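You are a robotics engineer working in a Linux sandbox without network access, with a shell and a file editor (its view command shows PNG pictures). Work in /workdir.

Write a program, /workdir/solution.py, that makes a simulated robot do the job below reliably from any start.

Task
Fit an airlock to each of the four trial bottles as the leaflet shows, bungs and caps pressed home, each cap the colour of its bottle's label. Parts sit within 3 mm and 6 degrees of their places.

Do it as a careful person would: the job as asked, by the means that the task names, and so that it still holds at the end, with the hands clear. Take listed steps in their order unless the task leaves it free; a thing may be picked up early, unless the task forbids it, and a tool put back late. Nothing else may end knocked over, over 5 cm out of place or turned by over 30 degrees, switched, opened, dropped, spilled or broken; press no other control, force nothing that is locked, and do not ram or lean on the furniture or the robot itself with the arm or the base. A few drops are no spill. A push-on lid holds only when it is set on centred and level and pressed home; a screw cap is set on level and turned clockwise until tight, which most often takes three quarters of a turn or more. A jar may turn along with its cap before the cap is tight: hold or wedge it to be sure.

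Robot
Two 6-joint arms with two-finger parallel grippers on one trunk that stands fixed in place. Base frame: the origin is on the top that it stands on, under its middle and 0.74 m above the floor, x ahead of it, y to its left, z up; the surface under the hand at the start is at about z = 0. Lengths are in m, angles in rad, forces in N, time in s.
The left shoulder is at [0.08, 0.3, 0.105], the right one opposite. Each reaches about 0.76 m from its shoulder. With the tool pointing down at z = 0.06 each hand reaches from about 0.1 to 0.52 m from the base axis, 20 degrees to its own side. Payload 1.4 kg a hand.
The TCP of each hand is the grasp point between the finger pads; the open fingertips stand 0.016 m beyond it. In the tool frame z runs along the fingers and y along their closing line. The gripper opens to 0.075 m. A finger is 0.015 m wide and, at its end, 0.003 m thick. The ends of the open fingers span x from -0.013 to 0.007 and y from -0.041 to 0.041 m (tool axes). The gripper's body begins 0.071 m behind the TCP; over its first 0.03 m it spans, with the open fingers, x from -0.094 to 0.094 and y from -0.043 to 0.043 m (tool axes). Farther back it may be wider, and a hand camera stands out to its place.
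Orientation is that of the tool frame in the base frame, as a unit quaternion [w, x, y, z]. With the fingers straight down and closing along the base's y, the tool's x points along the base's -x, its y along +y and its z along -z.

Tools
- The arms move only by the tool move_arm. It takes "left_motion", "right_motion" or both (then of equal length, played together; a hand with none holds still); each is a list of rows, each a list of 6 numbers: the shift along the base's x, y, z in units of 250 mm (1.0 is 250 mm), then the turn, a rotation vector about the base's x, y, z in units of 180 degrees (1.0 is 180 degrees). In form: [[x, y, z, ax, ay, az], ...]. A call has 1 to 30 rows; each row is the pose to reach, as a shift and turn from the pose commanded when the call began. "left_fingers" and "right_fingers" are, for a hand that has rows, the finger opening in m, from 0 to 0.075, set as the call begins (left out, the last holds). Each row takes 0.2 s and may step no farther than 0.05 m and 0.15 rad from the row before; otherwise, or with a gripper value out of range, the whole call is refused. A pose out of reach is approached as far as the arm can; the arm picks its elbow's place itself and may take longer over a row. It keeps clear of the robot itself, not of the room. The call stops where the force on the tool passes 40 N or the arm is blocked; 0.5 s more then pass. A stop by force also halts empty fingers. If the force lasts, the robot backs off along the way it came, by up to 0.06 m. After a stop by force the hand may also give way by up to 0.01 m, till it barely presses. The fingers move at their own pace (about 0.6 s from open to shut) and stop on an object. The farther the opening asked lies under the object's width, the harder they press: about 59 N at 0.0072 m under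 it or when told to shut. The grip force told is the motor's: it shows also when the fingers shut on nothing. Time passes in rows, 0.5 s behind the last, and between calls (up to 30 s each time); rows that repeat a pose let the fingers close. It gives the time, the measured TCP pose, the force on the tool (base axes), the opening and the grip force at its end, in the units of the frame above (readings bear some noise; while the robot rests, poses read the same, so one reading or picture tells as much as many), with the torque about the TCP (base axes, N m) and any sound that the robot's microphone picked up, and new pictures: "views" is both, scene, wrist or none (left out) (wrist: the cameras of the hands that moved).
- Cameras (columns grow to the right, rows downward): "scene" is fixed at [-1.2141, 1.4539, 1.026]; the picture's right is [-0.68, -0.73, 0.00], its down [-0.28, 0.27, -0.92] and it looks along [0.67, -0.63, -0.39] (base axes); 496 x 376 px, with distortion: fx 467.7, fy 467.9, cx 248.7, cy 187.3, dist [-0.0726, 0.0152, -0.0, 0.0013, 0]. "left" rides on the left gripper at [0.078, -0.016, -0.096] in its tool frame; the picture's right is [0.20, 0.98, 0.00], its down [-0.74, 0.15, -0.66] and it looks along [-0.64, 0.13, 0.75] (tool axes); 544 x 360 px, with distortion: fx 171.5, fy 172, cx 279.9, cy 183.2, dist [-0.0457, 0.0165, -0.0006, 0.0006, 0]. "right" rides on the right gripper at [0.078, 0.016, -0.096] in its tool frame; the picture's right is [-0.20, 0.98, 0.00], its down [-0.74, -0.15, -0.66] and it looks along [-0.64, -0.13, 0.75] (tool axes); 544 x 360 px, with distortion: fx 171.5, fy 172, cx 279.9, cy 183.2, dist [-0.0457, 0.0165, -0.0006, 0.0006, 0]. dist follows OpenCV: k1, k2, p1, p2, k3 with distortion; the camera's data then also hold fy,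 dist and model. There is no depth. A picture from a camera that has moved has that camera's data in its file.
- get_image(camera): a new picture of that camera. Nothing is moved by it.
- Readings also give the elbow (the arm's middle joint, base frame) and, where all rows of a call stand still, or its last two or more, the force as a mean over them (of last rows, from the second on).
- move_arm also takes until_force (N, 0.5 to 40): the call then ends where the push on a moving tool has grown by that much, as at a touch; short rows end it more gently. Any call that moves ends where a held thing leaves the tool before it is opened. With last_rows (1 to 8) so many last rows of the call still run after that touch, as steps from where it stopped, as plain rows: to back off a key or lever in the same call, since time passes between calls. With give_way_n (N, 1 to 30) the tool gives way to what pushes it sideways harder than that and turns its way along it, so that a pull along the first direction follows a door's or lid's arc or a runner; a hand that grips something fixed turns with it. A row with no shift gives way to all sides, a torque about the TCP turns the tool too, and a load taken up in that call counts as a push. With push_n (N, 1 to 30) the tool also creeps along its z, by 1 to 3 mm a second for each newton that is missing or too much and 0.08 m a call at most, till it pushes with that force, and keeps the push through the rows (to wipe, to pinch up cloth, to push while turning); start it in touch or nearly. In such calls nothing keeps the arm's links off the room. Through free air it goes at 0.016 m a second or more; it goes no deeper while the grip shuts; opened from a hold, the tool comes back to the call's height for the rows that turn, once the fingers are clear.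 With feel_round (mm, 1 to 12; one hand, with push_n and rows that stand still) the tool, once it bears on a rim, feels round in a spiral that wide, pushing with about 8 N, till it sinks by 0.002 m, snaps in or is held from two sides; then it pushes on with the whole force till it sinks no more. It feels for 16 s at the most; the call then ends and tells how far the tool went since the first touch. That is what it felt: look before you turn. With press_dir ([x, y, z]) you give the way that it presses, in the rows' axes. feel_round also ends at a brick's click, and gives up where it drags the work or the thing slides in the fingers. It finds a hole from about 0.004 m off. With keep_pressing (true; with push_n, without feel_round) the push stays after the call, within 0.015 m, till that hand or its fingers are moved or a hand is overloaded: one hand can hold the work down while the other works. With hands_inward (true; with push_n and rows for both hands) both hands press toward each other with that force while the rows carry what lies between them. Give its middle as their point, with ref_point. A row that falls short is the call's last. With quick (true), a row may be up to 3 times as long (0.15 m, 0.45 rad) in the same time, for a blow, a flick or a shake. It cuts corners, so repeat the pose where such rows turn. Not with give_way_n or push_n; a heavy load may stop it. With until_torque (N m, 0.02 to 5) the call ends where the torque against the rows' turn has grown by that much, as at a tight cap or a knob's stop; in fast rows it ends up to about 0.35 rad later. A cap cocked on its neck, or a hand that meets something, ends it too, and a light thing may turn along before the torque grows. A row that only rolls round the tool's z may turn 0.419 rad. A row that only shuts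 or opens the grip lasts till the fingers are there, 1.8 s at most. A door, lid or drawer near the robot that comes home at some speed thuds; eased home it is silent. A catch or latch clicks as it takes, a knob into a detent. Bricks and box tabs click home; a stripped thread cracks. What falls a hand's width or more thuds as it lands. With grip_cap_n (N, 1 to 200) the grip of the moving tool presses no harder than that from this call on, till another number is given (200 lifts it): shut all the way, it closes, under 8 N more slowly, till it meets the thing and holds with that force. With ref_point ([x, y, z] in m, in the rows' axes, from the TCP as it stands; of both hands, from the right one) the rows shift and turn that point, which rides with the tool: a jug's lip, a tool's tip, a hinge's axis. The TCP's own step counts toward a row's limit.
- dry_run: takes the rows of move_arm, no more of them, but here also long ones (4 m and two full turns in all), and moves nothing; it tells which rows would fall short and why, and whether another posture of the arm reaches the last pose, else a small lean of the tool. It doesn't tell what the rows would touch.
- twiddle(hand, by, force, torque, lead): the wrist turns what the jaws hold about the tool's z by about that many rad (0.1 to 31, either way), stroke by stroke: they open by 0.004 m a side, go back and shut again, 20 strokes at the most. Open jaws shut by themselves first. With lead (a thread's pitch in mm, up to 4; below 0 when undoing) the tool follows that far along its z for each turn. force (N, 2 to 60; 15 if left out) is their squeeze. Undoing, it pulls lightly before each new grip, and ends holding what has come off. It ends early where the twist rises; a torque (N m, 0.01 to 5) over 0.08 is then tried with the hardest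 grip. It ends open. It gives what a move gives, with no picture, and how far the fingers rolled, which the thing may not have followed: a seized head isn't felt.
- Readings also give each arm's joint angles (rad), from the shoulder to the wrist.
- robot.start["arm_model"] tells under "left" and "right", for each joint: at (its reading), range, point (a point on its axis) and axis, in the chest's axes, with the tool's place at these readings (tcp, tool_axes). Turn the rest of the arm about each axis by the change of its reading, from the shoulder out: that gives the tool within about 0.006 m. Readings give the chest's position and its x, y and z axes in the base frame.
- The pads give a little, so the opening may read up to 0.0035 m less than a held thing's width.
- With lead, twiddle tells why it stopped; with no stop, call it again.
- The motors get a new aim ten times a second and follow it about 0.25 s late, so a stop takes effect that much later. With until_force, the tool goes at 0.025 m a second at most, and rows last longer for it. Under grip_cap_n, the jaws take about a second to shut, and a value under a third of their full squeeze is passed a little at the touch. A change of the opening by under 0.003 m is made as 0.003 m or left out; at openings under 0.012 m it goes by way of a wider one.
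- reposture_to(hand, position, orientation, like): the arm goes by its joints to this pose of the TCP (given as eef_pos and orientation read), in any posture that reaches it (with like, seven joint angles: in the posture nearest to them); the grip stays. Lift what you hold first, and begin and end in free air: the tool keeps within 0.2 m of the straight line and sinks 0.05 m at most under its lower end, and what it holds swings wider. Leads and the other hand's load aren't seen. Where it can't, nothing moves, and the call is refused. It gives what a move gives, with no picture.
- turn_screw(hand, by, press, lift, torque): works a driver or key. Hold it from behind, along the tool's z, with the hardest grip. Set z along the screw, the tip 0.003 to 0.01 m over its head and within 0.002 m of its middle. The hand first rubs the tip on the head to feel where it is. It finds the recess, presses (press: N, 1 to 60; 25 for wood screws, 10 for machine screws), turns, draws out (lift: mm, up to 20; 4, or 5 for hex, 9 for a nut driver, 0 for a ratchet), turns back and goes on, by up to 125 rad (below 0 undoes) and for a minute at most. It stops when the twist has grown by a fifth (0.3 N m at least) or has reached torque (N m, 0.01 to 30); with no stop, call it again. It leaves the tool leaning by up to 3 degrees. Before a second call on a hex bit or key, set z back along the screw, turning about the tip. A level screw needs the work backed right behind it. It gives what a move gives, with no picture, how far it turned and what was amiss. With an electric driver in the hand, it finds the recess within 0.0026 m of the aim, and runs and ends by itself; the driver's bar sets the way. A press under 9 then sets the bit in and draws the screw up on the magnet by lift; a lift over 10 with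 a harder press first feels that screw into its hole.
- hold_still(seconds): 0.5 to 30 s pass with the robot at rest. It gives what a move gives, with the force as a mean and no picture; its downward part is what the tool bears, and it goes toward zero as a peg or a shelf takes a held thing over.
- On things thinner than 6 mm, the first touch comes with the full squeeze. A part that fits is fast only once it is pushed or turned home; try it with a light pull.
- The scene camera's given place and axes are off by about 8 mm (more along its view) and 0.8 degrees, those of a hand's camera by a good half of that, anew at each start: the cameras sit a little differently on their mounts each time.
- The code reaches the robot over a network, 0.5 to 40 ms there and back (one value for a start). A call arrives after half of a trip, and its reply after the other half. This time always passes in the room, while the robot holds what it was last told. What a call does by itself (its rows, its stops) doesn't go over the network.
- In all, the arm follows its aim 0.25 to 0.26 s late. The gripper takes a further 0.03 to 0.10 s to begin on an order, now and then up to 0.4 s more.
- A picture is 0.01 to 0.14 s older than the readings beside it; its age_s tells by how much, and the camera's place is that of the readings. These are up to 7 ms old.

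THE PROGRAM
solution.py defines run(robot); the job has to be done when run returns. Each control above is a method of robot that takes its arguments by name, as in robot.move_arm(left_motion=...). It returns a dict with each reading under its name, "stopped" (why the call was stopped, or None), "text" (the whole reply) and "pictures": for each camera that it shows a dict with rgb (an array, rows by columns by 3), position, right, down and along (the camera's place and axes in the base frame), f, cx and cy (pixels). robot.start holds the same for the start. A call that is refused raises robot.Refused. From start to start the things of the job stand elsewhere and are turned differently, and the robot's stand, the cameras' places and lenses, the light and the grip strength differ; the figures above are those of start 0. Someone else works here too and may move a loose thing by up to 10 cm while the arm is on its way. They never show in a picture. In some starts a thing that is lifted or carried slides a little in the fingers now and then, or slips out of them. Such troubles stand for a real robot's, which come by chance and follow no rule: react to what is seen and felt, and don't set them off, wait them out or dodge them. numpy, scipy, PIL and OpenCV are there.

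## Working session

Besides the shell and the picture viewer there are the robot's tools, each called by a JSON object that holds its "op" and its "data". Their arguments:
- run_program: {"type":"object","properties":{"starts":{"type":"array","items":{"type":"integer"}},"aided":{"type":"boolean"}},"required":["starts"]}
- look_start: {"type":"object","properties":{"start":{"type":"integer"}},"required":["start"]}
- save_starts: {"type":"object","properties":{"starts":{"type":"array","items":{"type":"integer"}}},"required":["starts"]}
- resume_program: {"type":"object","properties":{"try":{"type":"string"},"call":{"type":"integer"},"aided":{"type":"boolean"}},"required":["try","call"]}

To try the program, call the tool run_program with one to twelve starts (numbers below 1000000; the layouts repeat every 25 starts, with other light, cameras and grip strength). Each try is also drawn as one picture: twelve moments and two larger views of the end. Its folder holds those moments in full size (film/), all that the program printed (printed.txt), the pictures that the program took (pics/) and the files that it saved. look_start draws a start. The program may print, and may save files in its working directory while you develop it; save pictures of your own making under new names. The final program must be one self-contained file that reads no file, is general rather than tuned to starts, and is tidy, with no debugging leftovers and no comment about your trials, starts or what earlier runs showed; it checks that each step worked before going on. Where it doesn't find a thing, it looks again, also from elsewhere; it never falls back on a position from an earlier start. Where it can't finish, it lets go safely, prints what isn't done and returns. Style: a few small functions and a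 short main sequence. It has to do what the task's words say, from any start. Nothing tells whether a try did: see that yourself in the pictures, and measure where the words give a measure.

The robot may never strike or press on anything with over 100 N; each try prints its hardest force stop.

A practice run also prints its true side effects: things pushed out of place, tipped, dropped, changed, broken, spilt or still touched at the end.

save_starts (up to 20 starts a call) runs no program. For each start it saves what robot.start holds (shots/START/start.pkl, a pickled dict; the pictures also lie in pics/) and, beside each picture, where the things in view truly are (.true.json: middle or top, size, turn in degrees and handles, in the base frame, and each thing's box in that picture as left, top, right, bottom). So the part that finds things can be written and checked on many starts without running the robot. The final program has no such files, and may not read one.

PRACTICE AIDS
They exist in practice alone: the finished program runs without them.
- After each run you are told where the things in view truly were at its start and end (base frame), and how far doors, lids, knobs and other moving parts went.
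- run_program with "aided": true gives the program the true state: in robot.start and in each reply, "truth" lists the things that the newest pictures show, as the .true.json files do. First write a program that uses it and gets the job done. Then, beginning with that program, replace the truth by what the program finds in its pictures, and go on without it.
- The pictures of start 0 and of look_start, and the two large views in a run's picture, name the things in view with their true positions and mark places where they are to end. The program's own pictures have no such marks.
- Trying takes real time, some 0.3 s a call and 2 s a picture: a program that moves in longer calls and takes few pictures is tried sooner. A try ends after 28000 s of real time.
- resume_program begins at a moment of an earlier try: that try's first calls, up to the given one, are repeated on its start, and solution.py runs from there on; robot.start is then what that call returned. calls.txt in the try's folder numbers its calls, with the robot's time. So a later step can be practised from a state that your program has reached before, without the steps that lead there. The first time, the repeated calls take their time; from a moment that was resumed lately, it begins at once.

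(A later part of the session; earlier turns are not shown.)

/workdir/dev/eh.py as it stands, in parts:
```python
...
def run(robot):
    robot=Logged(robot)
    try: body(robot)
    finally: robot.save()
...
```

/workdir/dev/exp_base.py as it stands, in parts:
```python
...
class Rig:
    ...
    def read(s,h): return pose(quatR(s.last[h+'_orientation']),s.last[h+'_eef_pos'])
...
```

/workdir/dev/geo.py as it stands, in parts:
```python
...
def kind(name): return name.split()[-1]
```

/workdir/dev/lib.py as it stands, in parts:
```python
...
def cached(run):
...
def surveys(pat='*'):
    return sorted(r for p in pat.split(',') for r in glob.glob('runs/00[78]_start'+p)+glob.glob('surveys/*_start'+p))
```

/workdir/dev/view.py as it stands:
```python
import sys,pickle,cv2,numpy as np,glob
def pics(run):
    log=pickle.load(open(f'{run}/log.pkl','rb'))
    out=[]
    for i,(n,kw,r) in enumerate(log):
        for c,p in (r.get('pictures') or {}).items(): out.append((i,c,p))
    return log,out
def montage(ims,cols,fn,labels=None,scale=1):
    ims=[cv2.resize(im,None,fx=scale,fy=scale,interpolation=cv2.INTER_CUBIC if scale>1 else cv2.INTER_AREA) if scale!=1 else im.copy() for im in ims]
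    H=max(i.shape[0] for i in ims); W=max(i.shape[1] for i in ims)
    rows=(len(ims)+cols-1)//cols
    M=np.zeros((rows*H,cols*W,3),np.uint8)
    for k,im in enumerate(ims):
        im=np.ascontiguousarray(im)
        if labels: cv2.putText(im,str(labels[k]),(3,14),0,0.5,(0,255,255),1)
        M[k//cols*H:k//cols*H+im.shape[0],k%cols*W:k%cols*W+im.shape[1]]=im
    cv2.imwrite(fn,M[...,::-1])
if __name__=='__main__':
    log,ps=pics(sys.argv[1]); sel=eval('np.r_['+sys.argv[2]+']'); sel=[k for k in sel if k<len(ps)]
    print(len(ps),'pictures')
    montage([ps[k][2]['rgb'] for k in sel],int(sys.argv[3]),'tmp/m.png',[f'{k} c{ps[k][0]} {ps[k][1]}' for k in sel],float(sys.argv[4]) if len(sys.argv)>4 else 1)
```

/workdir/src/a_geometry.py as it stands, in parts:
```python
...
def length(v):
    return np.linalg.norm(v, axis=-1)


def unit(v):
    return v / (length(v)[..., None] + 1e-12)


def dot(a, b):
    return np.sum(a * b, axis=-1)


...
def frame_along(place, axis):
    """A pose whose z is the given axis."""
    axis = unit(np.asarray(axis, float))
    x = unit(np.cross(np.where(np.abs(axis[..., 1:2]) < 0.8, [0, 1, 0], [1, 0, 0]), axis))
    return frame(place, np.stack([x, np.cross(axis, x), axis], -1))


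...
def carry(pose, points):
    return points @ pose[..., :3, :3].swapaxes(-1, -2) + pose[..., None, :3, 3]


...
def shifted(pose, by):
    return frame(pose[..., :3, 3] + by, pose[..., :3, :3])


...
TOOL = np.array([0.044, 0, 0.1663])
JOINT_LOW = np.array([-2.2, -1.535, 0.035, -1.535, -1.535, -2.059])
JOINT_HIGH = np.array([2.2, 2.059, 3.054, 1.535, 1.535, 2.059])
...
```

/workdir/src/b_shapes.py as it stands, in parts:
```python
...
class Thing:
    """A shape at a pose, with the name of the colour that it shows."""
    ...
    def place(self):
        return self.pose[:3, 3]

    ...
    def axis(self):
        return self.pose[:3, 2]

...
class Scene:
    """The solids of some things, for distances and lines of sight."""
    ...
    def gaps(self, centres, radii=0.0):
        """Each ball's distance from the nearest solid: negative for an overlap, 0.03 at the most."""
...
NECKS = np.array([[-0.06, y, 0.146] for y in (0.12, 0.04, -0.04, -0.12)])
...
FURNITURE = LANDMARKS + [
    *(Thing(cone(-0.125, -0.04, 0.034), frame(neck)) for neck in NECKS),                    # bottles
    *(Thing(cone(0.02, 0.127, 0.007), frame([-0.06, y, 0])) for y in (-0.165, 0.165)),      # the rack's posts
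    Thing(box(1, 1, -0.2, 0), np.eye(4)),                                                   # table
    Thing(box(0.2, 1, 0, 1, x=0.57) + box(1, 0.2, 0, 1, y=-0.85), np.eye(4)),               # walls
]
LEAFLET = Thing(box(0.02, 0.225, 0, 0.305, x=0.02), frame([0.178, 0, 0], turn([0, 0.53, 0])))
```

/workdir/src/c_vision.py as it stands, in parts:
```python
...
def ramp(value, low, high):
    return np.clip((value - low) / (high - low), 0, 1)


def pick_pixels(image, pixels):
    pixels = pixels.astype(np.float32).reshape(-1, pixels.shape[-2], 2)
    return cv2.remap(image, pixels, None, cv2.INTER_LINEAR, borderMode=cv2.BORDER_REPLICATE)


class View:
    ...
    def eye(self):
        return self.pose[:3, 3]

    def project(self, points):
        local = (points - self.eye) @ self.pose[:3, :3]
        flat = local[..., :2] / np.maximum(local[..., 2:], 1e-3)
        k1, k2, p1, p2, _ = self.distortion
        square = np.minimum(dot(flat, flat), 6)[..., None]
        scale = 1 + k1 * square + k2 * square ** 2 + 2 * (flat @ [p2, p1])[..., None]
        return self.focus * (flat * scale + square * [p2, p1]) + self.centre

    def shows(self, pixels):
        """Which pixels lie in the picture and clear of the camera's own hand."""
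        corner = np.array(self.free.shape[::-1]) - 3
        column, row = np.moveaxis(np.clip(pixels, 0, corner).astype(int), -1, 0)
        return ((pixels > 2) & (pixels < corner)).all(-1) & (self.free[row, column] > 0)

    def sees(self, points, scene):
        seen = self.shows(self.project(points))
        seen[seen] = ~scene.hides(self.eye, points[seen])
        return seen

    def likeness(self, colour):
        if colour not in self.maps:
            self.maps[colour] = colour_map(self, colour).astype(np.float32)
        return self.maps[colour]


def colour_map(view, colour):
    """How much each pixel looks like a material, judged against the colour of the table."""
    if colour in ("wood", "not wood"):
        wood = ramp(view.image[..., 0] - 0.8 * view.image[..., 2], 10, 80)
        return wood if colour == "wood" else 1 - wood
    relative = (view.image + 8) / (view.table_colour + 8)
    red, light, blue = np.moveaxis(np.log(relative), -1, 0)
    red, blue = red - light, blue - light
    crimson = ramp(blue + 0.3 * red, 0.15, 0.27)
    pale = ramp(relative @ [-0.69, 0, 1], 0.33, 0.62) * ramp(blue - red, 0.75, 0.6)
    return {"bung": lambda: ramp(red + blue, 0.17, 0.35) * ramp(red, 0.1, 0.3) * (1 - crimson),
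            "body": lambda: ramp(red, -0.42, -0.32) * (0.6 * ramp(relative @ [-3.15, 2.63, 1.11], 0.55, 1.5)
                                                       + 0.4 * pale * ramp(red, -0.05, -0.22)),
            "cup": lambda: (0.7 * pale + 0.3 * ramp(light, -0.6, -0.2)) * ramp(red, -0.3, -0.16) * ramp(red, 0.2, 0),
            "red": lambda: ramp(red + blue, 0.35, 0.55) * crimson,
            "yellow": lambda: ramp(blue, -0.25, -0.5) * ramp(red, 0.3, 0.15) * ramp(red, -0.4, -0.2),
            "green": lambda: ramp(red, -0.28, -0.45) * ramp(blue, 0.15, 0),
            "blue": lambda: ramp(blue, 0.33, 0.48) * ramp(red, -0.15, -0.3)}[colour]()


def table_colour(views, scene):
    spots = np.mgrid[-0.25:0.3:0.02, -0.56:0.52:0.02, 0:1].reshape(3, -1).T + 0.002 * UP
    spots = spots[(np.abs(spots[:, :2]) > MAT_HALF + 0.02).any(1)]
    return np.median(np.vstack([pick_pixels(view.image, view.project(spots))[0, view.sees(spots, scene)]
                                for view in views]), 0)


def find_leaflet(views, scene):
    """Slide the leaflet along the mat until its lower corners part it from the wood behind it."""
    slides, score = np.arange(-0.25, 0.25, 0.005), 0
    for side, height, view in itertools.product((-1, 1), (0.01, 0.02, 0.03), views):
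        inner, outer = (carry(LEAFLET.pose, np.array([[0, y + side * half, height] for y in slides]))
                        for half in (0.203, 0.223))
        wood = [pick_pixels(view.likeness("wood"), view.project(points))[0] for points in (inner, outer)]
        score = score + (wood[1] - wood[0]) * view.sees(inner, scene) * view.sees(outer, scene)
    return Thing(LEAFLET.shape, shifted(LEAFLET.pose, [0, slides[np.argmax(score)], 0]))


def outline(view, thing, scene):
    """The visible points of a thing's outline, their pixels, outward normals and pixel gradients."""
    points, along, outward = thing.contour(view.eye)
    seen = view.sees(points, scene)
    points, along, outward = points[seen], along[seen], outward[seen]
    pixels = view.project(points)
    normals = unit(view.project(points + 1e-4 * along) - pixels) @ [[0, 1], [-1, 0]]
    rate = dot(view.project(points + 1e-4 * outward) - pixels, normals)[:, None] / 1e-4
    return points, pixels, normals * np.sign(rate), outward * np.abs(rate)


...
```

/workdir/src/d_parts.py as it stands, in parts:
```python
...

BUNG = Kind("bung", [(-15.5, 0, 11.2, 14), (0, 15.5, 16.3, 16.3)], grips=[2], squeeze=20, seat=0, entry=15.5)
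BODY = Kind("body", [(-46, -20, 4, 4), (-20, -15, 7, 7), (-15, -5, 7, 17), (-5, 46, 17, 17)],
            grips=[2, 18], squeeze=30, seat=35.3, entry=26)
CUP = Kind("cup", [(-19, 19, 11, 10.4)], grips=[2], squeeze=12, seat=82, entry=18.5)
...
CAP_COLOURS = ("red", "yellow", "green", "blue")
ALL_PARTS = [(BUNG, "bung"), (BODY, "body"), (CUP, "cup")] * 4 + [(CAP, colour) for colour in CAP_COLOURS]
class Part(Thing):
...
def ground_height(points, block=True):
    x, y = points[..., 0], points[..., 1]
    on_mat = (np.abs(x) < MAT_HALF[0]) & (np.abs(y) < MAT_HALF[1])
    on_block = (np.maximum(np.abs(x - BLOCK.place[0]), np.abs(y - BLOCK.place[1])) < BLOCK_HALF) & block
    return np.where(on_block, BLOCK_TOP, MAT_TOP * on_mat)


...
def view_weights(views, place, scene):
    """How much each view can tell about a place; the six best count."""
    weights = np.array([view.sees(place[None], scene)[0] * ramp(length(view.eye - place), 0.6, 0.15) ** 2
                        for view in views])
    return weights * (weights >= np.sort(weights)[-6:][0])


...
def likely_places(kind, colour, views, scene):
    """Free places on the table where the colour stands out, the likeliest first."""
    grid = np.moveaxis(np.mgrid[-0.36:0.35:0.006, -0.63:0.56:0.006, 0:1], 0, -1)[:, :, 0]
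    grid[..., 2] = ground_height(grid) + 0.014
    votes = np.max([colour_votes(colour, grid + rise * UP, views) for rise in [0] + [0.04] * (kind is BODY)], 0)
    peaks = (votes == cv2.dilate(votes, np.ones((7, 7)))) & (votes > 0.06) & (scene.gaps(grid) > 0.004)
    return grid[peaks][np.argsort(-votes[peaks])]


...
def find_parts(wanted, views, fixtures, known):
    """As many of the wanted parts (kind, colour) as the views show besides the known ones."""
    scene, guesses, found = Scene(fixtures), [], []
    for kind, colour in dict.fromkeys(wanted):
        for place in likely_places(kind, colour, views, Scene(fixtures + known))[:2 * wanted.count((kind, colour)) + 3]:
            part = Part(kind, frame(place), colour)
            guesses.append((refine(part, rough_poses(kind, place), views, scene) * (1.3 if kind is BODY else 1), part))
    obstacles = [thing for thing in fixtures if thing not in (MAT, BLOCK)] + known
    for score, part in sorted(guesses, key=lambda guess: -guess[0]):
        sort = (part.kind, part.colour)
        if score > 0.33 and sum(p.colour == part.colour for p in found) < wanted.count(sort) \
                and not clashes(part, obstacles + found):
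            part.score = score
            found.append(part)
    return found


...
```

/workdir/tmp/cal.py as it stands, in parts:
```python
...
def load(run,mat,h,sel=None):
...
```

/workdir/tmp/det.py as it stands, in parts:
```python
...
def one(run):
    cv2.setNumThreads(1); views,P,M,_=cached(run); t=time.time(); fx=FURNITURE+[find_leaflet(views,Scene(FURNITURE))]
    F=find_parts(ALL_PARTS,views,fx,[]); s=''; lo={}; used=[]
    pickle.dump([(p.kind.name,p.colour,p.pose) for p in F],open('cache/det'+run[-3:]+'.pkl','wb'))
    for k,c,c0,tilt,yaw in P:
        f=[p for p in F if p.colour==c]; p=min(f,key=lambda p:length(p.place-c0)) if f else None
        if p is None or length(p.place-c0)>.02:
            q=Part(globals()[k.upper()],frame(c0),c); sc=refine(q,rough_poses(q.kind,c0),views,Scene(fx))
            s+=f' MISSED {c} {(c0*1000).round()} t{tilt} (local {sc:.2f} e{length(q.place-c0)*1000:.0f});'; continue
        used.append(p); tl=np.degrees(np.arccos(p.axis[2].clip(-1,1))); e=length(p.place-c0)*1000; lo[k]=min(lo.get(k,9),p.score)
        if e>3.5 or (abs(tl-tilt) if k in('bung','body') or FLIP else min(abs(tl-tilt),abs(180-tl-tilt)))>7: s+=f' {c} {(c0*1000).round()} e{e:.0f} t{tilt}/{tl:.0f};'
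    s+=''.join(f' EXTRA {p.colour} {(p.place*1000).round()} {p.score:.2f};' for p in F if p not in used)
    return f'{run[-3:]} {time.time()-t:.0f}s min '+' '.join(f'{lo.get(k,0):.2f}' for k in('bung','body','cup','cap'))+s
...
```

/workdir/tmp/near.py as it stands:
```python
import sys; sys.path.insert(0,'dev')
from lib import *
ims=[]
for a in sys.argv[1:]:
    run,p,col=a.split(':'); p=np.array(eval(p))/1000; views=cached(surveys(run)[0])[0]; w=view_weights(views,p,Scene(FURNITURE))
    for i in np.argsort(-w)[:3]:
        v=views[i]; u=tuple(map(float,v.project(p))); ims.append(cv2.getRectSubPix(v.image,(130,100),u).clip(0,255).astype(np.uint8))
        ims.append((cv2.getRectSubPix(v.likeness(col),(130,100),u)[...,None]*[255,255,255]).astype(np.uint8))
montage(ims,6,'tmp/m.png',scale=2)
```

View /workdir/tmp/m.png

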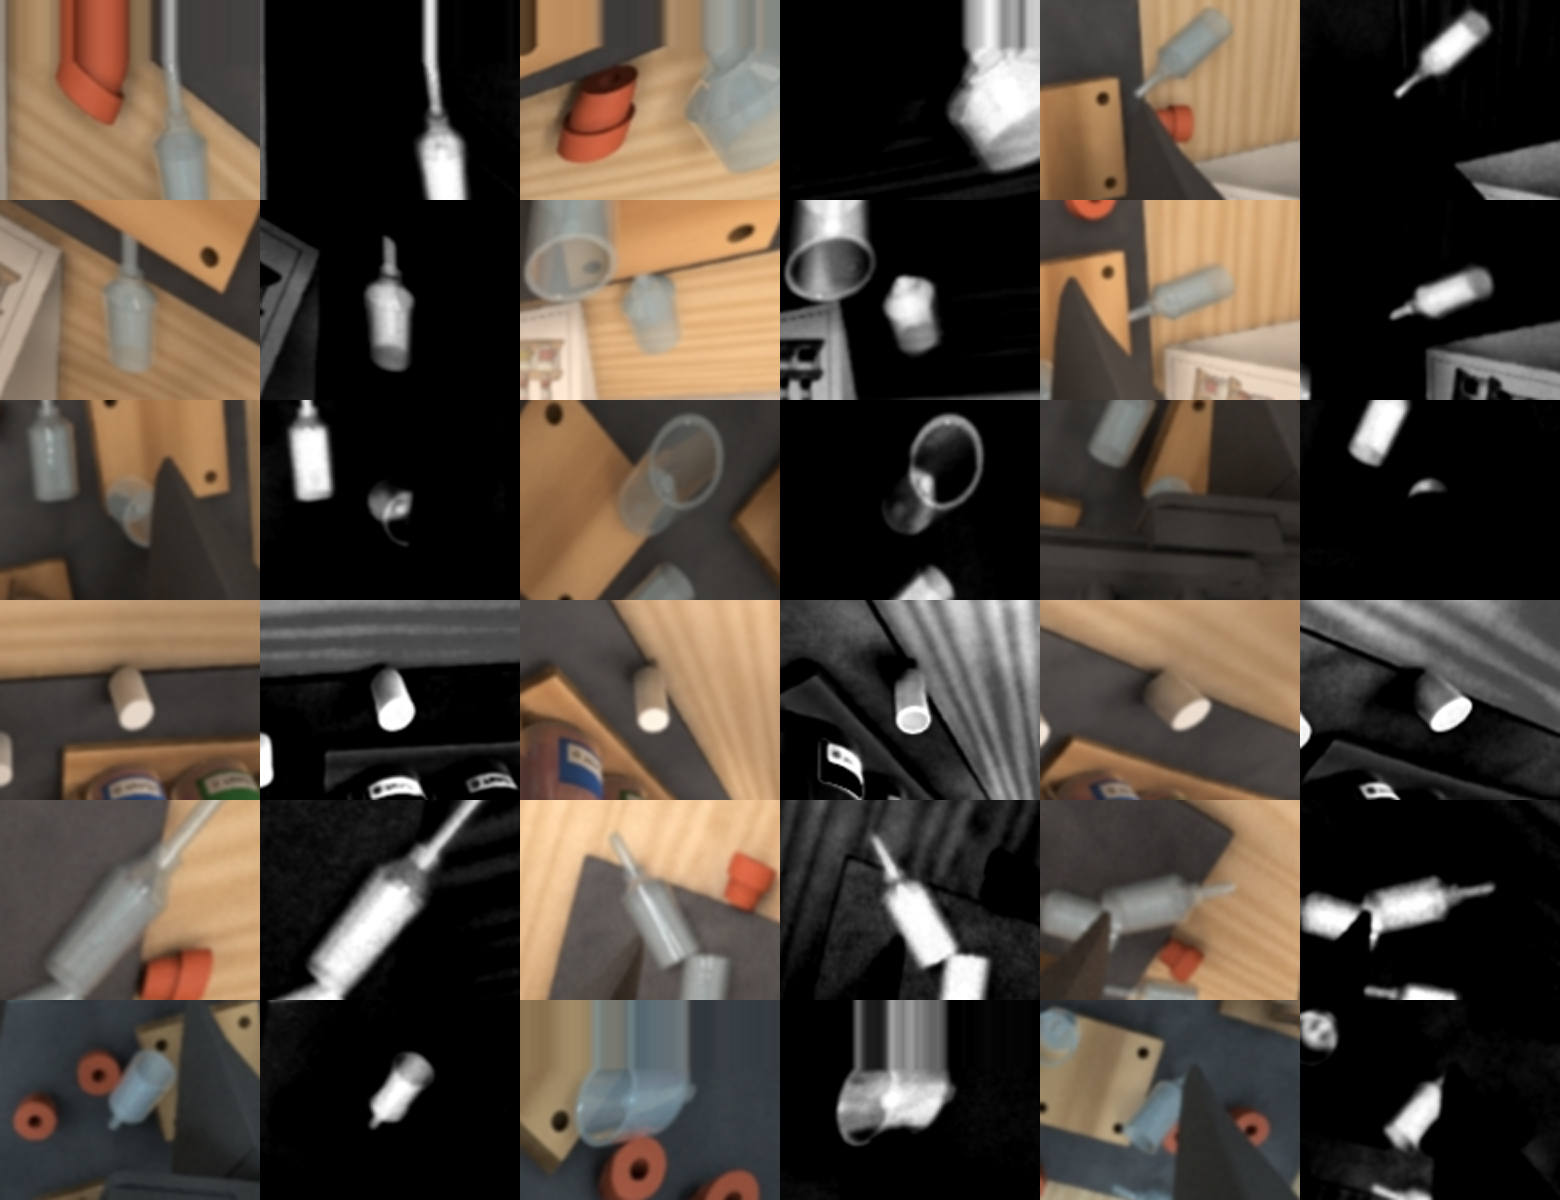

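```bash
cd /workdir && python3 - <<'E'
s=open('/workdir/src/c_vision.py').read()
a=s.index('def find_leaflet'); b=s.index('def outline(view')
s=s[:a]+'''def find_leaflet(views, scene):
    """Slide the leaflet along the mat to where it hides the table's wood."""
    across = np.arange(-0.45, 0.45, 0.005)
    points, wood, seen = carry(LEAFLET.pose, np.array([[0, y, z] for z in (0.015, 0.03) for y in across])), 0, 0.01
    for view in views:
        weight = view.sees(points, scene) * (view.eye[2] - points[:, 2] > 0.1)
        wood = wood + weight * (pick_pixels(view.likeness("wood"), view.project(points))[0] > 0.45)
        seen = seen + weight
    slides = across[np.abs(across) < 0.2]
    covered = np.abs(points[:, 1] - slides[:, None]) < 0.212
    return Thing(LEAFLET.shape, shifted(LEAFLET.pose, [0, slides[np.argmin(covered @ (wood / seen))], 0]))


'''+s[b:]
s=s.replace('''"cup": lambda: (0.7 * pale + 0.3 * ramp(light, -0.6, -0.2)) * ramp(red, -0.3, -0.16) * ramp(red, 0.2, 0),''','''"cup": lambda: ramp(red, -0.3, -0.16) * ramp(red, 0.2, 0) * (0.8 * pale * ramp(blue - red, 0.05, 0.2)
                                                                         + 0.2 * ramp(light, -0.6, -0.2)),''')
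open('/workdir/src/c_vision.py','w').write(s)
s=open('/workdir/src/d_parts.py').read()
s=s.replace('''    peaks = (votes == cv2.dilate(votes, np.ones((7, 7)))) & (votes > 0.06) & (scene.gaps(grid) > 0.004)
''','''    votes *= scene.gaps(grid) > 0.004
    peaks = (votes == cv2.dilate(votes, np.ones((7, 7)))) & (votes > 0.04)
''')
open('/workdir/src/d_parts.py','w').write(s)
s=open('/workdir/tmp/det.py').read()
s=s.replace("F=find_parts(ALL_PARTS,views,fx,[]);","F=find_parts(ALL_PARTS,views,fx,[]); W=list(ALL_PARTS); [W.remove((p.kind,p.colour)) for p in F]; F+=find_parts(W,views,fx,F);")
s=s.replace("s min '","s leaf {fx[-1].place[1]*1000:.0f} min '")
open('/workdir/tmp/det.py','w').write(s)
E
timeout 570 python3 tmp/det.py '*'
```

```text
100 10s leaf 190 min 0.67 0.68 0.66 0.52
101 10s leaf 10 min 0.71 0.45 0.50 0.57 MISSED body [ 40. 225.  56.] t0 (local 0.25 e61); cup [ -49. -399.   10.] e5 t89/76; yellow [-158. -136.   17.] e2 t0/168;
103 8s leaf -70 min 0.79 0.68 0.66 0.71
105 9s leaf 15 min 0.69 0.42 0.67 0.62 MISSED body [  5. 257.  37.] t56 (local 0.32 e4);
102 9s leaf 115 min 0.70 0.45 0.65 0.59 MISSED body [174. 258.  17.] t90 (local 0.32 e2); EXTRA body [ 188. -159.   17.] 0.37;
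104 9s leaf -65 min 0.78 0.60 0.70 0.66 MISSED cup [ 180. -261.   10.] t89 (local 0.49 e2); EXTRA cup [184. 189.  11.] 0.35;
106 9s leaf 145 min 0.73 0.58 0.69 0.64 MISSED cup [-137. -114.   28.] t0 (local 0.65 e2); EXTRA cup [-304.  569.   11.] 0.37;
107 12s leaf 190 min 0.53 0.43 0.46 0.51 MISSED cup [-157. -113.   28.] t0 (local 0.47 e1); body [ 66. 352.  26.] e4 t90/90; cup [ -80. -352.   28.] e4 t0/180; bung [-96. 244.  25.] e4 t0/0; MISSED bung [182. 254.  15.] t74 (local 0.41 e2);
108 11s leaf 175 min 0.72 0.44 0.49 0.60 MISSED cup [-155. -133.   28.] t0 (local 0.52 e1); cup [ -28. -373.   28.] e4 t0/180; MISSED cup [-111. -229.   28.] t0 (local 0.46 e2); MISSED body [209. 367.  17.] t90 (local 0.00 e60); red [  40. -365.   17.] e4 t0/0; EXTRA cup [-303.  569.   11.] 0.35;
109 9s leaf 120 min 0.74 0.73 0.59 0.59 MISSED body [211. 318.  17.] t90 (local 0.00 e60); EXTRA body [ 187. -162.   17.] 0.34;
110 12s leaf 195 min 0.74 0.42 0.60 0.49 MISSED bung [188. 313.  15.] t74 (local 0.57 e1);
111 11s leaf 135 min 0.68 0.54 0.66 0.65 MISSED cup [-132. -115.   28.] t0 (local 0.62 e2); body [155. 480.  17.] e5 t90/90; MISSED body [185. 313.  17.] t90 (local 0.42 e2); EXTRA cup [ 183. -188.   11.] 0.43;
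112 10s leaf 145 min 0.63 0.50 0.71 0.68
113 11s leaf -200 min 0.67 0.39 0.61 0.63 MISSED cup [-129. -305.   28.] t0 (local 0.55 e3); body [ 92. 470.  17.] e4 t90/90; EXTRA cup [195. 192.  11.] 0.40;
114 8s leaf -20 min 0.69 0.56 0.63 0.54 cup [  43. -399.   10.] e5 t89/76; red [ 109. -284.   17.] e4 t0/0;
115 11s leaf 195 min 0.73 0.39 0.55 0.66 body [110. 225.  56.] e5 t0/0; MISSED body [221. 332.  17.] t90 (local 0.00 e60); EXTRA body [ 229. -306.   17.] 0.36;
```

```bash
cd /workdir && python3 - <<'E'
s=open('/workdir/src/c_vision.py').read()
s=s.replace('''(pick_pixels(view.likeness("wood"), view.project(points))[0] > 0.45)''','''pick_pixels(view.likeness("table"), view.project(points))[0]''')
s=s.replace('''    return {"bung": lambda''','''    return {"table": lambda: ramp(blue - red, 0.2, 0.1),
            "bung": lambda''')
open('/workdir/src/c_vision.py','w').write(s)
E
cat > tmp/prop.py <<'E'
import os; os.environ['OMP_NUM_THREADS']=os.environ['OPENBLAS_NUM_THREADS']='1'
import sys; sys.path.insert(0,'dev')
from lib import *
from multiprocessing import Pool
def one(run):
    cv2.setNumThreads(1); views,P,M,_=cached(run); lf=find_leaflet(views,Scene(FURNITURE)); fx=FURNITURE+[lf]; S=Scene(fx); t=time.time()
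    grid=np.moveaxis(np.mgrid[-0.36:0.35:0.006, -0.63:0.56:0.006, 0:1], 0, -1)[:, :, 0]; grid[...,2]=ground_height(grid)+.014; free=S.gaps(grid)>.004
    px=[v.project(grid) for v in views]; W0=[v.shows(p)*ramp(length(grid-v.eye),.6,.15)**2 for v,p in zip(views,px)]
    W1=[w*v.sees(grid,S) for v,w in zip(views,W0)]; t=time.time()-t; s=f'{run[-3:]} leaf {lf.place[1]*1000:.0f} {t:.1f}s'
    for col in('cup','body'):
        L=[pick_pixels(v.likeness(col),p) for v,p in zip(views,px)]
        for W,f,g in((W0,lambda l:l,lambda x:x),(W1,lambda l:l,lambda x:x),(W1,lambda l:np.log(l+.1)-np.log(.1),lambda x:.1*np.exp(x))):
            vt=g(sum(w*f(l) for w,l in zip(W,L))/(sum(W)+.15)); vt=(cv2.GaussianBlur(vt,(0,0),1)-cv2.GaussianBlur(vt,(0,0),5))*free
            pk=(vt==cv2.dilate(vt,np.ones((7,7))))&(vt>.01); o=np.argsort(-vt[pk]); pl=grid[pk][o]
            rk=[next((i for i,q in enumerate(pl) if length((q-c0)[:2])<(.018 if col=='cup' else .037)),99) for k,c,c0,_,_ in P if c==col]
            s+=f' | {max(rk):2d} {vt[pk][o][min(max(rk),len(o)-1)]:.2f}'
        s+='   '
    return s
if __name__=='__main__':
    for s in Pool(2).imap(one,surveys()): print(s,flush=True)
E
python3 tmp/prop.py
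```

```text
100 leaf 0 0.8s |  9 0.35 | 12 0.39 | 11 0.33    |  4 0.52 |  4 0.52 |  4 0.45   
101 leaf 50 0.8s | 99 0.03 | 99 0.01 |  8 0.30    |  6 0.32 |  6 0.32 |  7 0.24   
103 leaf 0 0.7s |  3 0.43 |  6 0.44 |  6 0.38    |  4 0.43 |  4 0.43 |  4 0.34   
105 leaf 0 0.7s |  7 0.33 |  7 0.38 | 10 0.28    |  3 0.46 |  3 0.46 |  5 0.40   
102 leaf 0 0.7s |  4 0.47 |  5 0.47 |  7 0.42    |  5 0.48 |  4 0.49 |  4 0.45   
104 leaf 0 0.7s |  3 0.54 |  4 0.56 |  5 0.47    |  3 0.53 |  3 0.58 |  3 0.54   
106 leaf -5 0.7s | 18 0.32 | 12 0.38 | 10 0.32    |  3 0.57 |  3 0.57 |  3 0.50   
107 leaf 0 0.7s | 21 0.20 | 14 0.24 | 16 0.15    |  3 0.47 |  3 0.46 |  3 0.43   
108 leaf 0 0.7s | 19 0.22 | 19 0.25 | 20 0.19    |  5 0.25 |  6 0.25 |  6 0.21   
109 leaf 0 0.7s |  4 0.46 |  6 0.49 |  7 0.40    |  3 0.59 |  3 0.59 |  3 0.55   
110 leaf 0 0.7s |  3 0.45 |  6 0.45 |  8 0.39    | 11 0.19 | 11 0.19 | 16 0.12   
111 leaf 0 0.7s | 13 0.31 | 14 0.33 | 15 0.24    |  3 0.57 |  3 0.57 |  3 0.54   
112 leaf 0 0.7s |  6 0.39 | 10 0.43 | 11 0.35    | 13 0.18 | 13 0.18 | 14 0.12   
113 leaf 5 0.7s | 12 0.31 | 13 0.31 | 14 0.23    |  3 0.55 |  3 0.55 |  3 0.49   
114 leaf 0 0.7s |  3 0.58 |  3 0.58 |  3 0.51    |  8 0.25 |  9 0.25 |  9 0.20   
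115 leaf -105 0.7s |  8 0.32 | 12 0.32 | 11 0.27    |  4 0.38 |  4 0.38 |  4 0.34   
```

```bash
cd /workdir && python3 - <<'E'
s=open('/workdir/src/d_parts.py').read()
s=s.replace('''        for place in likely_places(kind, colour, views, Scene(fixtures + known))[:2 * wanted.count((kind, colour)) + 3]:
''','''        tries = 3 * wanted.count((kind, colour)) + (10 if kind in (BODY, CUP) else 2)
        for place in likely_places(kind, colour, views, Scene(fixtures + known))[:tries]:
''').replace('-0.63:0.56:0.006','-0.62:0.54:0.006').replace('(votes > 0.04)','(votes > 0.08)')
open('/workdir/src/d_parts.py','w').write(s)
E
timeout 570 python3 tmp/det.py '*'
```

```text
100 12s leaf 0 min 0.68 0.68 0.66 0.52
101 15s leaf 50 min 0.71 0.45 0.47 0.57 MISSED body [ 40. 225.  56.] t0 (local 0.25 e60); cup [ -49. -399.   10.] e6 t89/76; yellow [-158. -136.   17.] e2 t0/9;
103 12s leaf 0 min 0.79 0.68 0.66 0.70
105 15s leaf 0 min 0.71 0.42 0.67 0.62 body [  5. 257.  37.] e7 t56/67;
102 12s leaf 0 min 0.70 0.41 0.65 0.59 cup [ 151. -399.   10.] e5 t89/77;
104 11s leaf 0 min 0.78 0.60 0.49 0.66 yellow [-154. -166.   17.] e1 t0/11;
106 12s leaf -5 min 0.73 0.58 0.68 0.64
107 12s leaf 0 min 0.40 0.42 0.46 0.51 body [ 66. 352.  26.] e4 t90/90; cup [ -80. -352.   28.] e4 t0/180; bung [-96. 244.  25.] e4 t0/0;
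108 12s leaf 0 min 0.71 0.44 0.49 0.60 cup [ -28. -373.   28.] e4 t0/180; body [209. 367.  17.] e5 t90/90; red [  40. -365.   17.] e5 t0/0;
109 13s leaf 0 min 0.74 0.69 0.59 0.59
110 12s leaf 0 min 0.56 0.42 0.60 0.48 bung [188. 313.  15.] e2 t74/90;
111 13s leaf 0 min 0.65 0.54 0.62 0.65 body [155. 480.  17.] e5 t90/90;
112 12s leaf 0 min 0.63 0.50 0.71 0.67
113 15s leaf 5 min 0.67 0.39 0.55 0.57 body [ 92. 470.  17.] e4 t90/90;
114 12s leaf 0 min 0.69 0.56 0.63 0.54
115 12s leaf -105 min 0.74 0.39 0.55 0.66 body [110. 225.  56.] e5 t0/0; body [221. 332.  17.] e5 t90/90;
```

```bash
cd /workdir
python3 - <<'E'
s=open('/workdir/src/a_geometry.py').read()
s=s.replace('JOINT_LOW = np.array([-2.2, -1.535, 0.035,','JOINT_LOW = np.array([-2.2, -1.535, 0.5,')
open('/workdir/src/a_geometry.py','w').write(s)
s=open('/workdir/src/d_parts.py').read()
s=s.replace('16.3, 16.3)], grips=[2]','16.3, 16.3)], grips=[4]')
s+='''

def turn_closed_end_up(part, views, scene):
    """Let a cup's z point to its closed end. The open end looks dark."""
    evidence = 0.05 * part.axis[2]
    for view, end in itertools.product(views, (1, -1)):
        face = part.place + end * (part.kind.half_length + 0.001) * part.axis
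        weight = ramp(end * unit(view.eye - face) @ part.axis, 0.15, 0.6) * view_weights([view], face, scene)[0]
        shade = pick_pixels(view.image, view.project(face[None]))[0, 0, 1] / view.table_colour[1]
        evidence += end * weight * np.clip(np.log(shade / 0.5 + 1e-6), -0.5, 0.5)
    part.pose = frame_along(part.place, part.axis * (1 if evidence >= 0 else -1))
    return abs(evidence)


def read_labels(views, scene):
    """The colours of the bottles' labels, in the order of NECKS."""
    around = np.array([[0.036 * np.cos(t), 0.036 * np.sin(t), -depth]
                       for t in np.arange(0, 2 * np.pi, 0.15) for depth in np.arange(0.05, 0.12, 0.004)])
    shares = np.zeros((len(NECKS), len(CAP_COLOURS)))
    for (i, neck), view in itertools.product(enumerate(NECKS), views):
        seen = view.sees(neck + around, scene) & (dot(unit(view.eye - neck - around), around * [1, 1, 0]) > 0.018)
        shares[i] += [pick_pixels(view.likeness(c), view.project(neck + around))[0] @ seen for c in CAP_COLOURS]
    shares = (shares + 1) / (shares + 1).sum(0)
    order = max(itertools.permutations(range(len(NECKS))), key=lambda order: shares[range(len(NECKS)), order].sum())
    return [CAP_COLOURS[i] for i in order], shares[range(len(NECKS)), order].min()
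'''
open('/workdir/src/d_parts.py','w').write(s)
E
cat > tmp/lab.py <<'E'
import sys; sys.path.insert(0,'dev')
from lib import *
for run in surveys():
    views,P,M,_=cached(run); S=Scene(FURNITURE); l,c=read_labels(views,S); s=f"{run[-3:]} {''.join(x[0] for x in l)} {c:.2f}"
    for k,col,pose in pickle.load(open('cache/det'+run[-3:]+'.pkl','rb')):
        if k=='cup':
            p=Part(CUP,pose,col); e=turn_closed_end_up(p,views,S); t=min(P,key=lambda t:length(t[2]-p.place)); s+=f' | {e:.2f} z{p.axis[2]:.1f}'+(f' head {np.degrees(np.arctan2(p.axis[1],p.axis[0])):.0f}/{t[4]:.0f}' if t[3]>45 else '')
    print(s)
E
python3 tmp/lab.py
```

```text
100 rygb 0.58 | 1.48 z1.0 | 1.17 z1.0 | 1.35 z1.0 | 1.32 z1.0
101 rygb 0.56 | 0.06 z0.2 head 91/-177 | 1.46 z1.0 | 0.10 z-0.0 head 176/-93 | 0.76 z1.0
103 rygb 0.58 | 0.06 z-0.0 head 85/-6 | 1.07 z1.0 | 1.09 z1.0 | 1.66 z1.0
105 rygb 0.61 | 1.55 z1.0 | 1.56 z1.0 | 1.60 z1.0 | 0.83 z1.0
102 rygb 0.61 | 1.42 z1.0 | 1.44 z1.0 | 0.27 z0.2 head 96/179 | 1.72 z1.0
104 rygb 0.56 | 1.72 z1.0 | 1.68 z1.0 | 1.60 z1.0 | 0.20 z0.0 head -6/83
106 rygb 0.47 | 1.44 z1.0 | 1.56 z1.0 | 1.12 z1.0 | 1.08 z1.0
107 rygb 0.62 | 1.04 z1.0 | 1.04 z1.0 | 1.16 z1.0 | 0.96 z1.0
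108 rygb 0.54 | 1.91 z1.0 | 1.12 z1.0 | 1.28 z1.0 | 1.33 z1.0
109 rygb 0.53 | 1.38 z1.0 | 1.13 z1.0 | 1.44 z1.0 | 0.12 z-0.0 head -178/89
110 rygb 0.66 | 1.50 z1.0 | 1.51 z1.0 | 1.51 z1.0 | 1.36 z1.0
111 rygb 0.37 | 0.04 z0.0 head 84/171 | 0.02 z0.0 head -97/173 | 1.12 z1.0 | 1.22 z1.0
112 rygb 0.50 | 1.45 z1.0 | 1.43 z1.0 | 1.73 z1.0 | 1.17 z1.0
113 rygb 0.55 | 1.69 z1.0 | 1.51 z1.0 | 1.26 z1.0 | 1.09 z1.0
114 rygb 0.52 | 0.06 z0.0 head -90/-1 | 1.49 z1.0 | 1.46 z1.0 | 0.39 z0.1 head 177/-87
115 rygb 0.62 | 1.60 z1.0 | 1.17 z1.0 | 1.11 z1.0 | 0.25 z0.0 head -176/91
```

```bash
cd /workdir; ls; wc -l src/* dev/*; cat dev/build.sh
```

```text
cache
dev
pics
runs
shots
solution.py
src
start0
tmp
  118 src/a_geometry.py
  122 src/b_shapes.py
  210 src/c_vision.py
  196 src/d_parts.py
  156 src/e_arms.py
   36 src/f_routes.py
   26 src/g_survey.py
   51 src/h_grasps.py
   53 src/i_bench.py
   27 dev/board0.py
   15 dev/boxpnp.py
    8 dev/build.sh
   17 dev/e1.py
   10 dev/e10.py
   10 dev/e11.py
   17 dev/e12.py
   42 dev/e2.py
   38 dev/e3.py
    6 dev/e4.py
   26 dev/e5.py
   52 dev/e6.py
   22 dev/e7.py
    7 dev/e8.py
   12 dev/e9.py
   49 dev/edge.py
   58 dev/eh.py
   44 dev/exp_base.py
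   24 dev/geo.py
   40 dev/kin.py
   71 dev/lib.py
   47 dev/tail_log.py
   21 dev/view.py
 1631 total
#!/bin/bash
# usage: build.sh [dev tail files]
cd /workdir; python3 - "$@" <<'P'
import glob,sys
s='\n\n'.join(open(f).read() for f in sorted(glob.glob('src/*_*.py')))
for f in sys.argv[1:]: s+=open(f).read()
open('solution.py','w').write(s); compile(s,'solution.py','exec')
P
```

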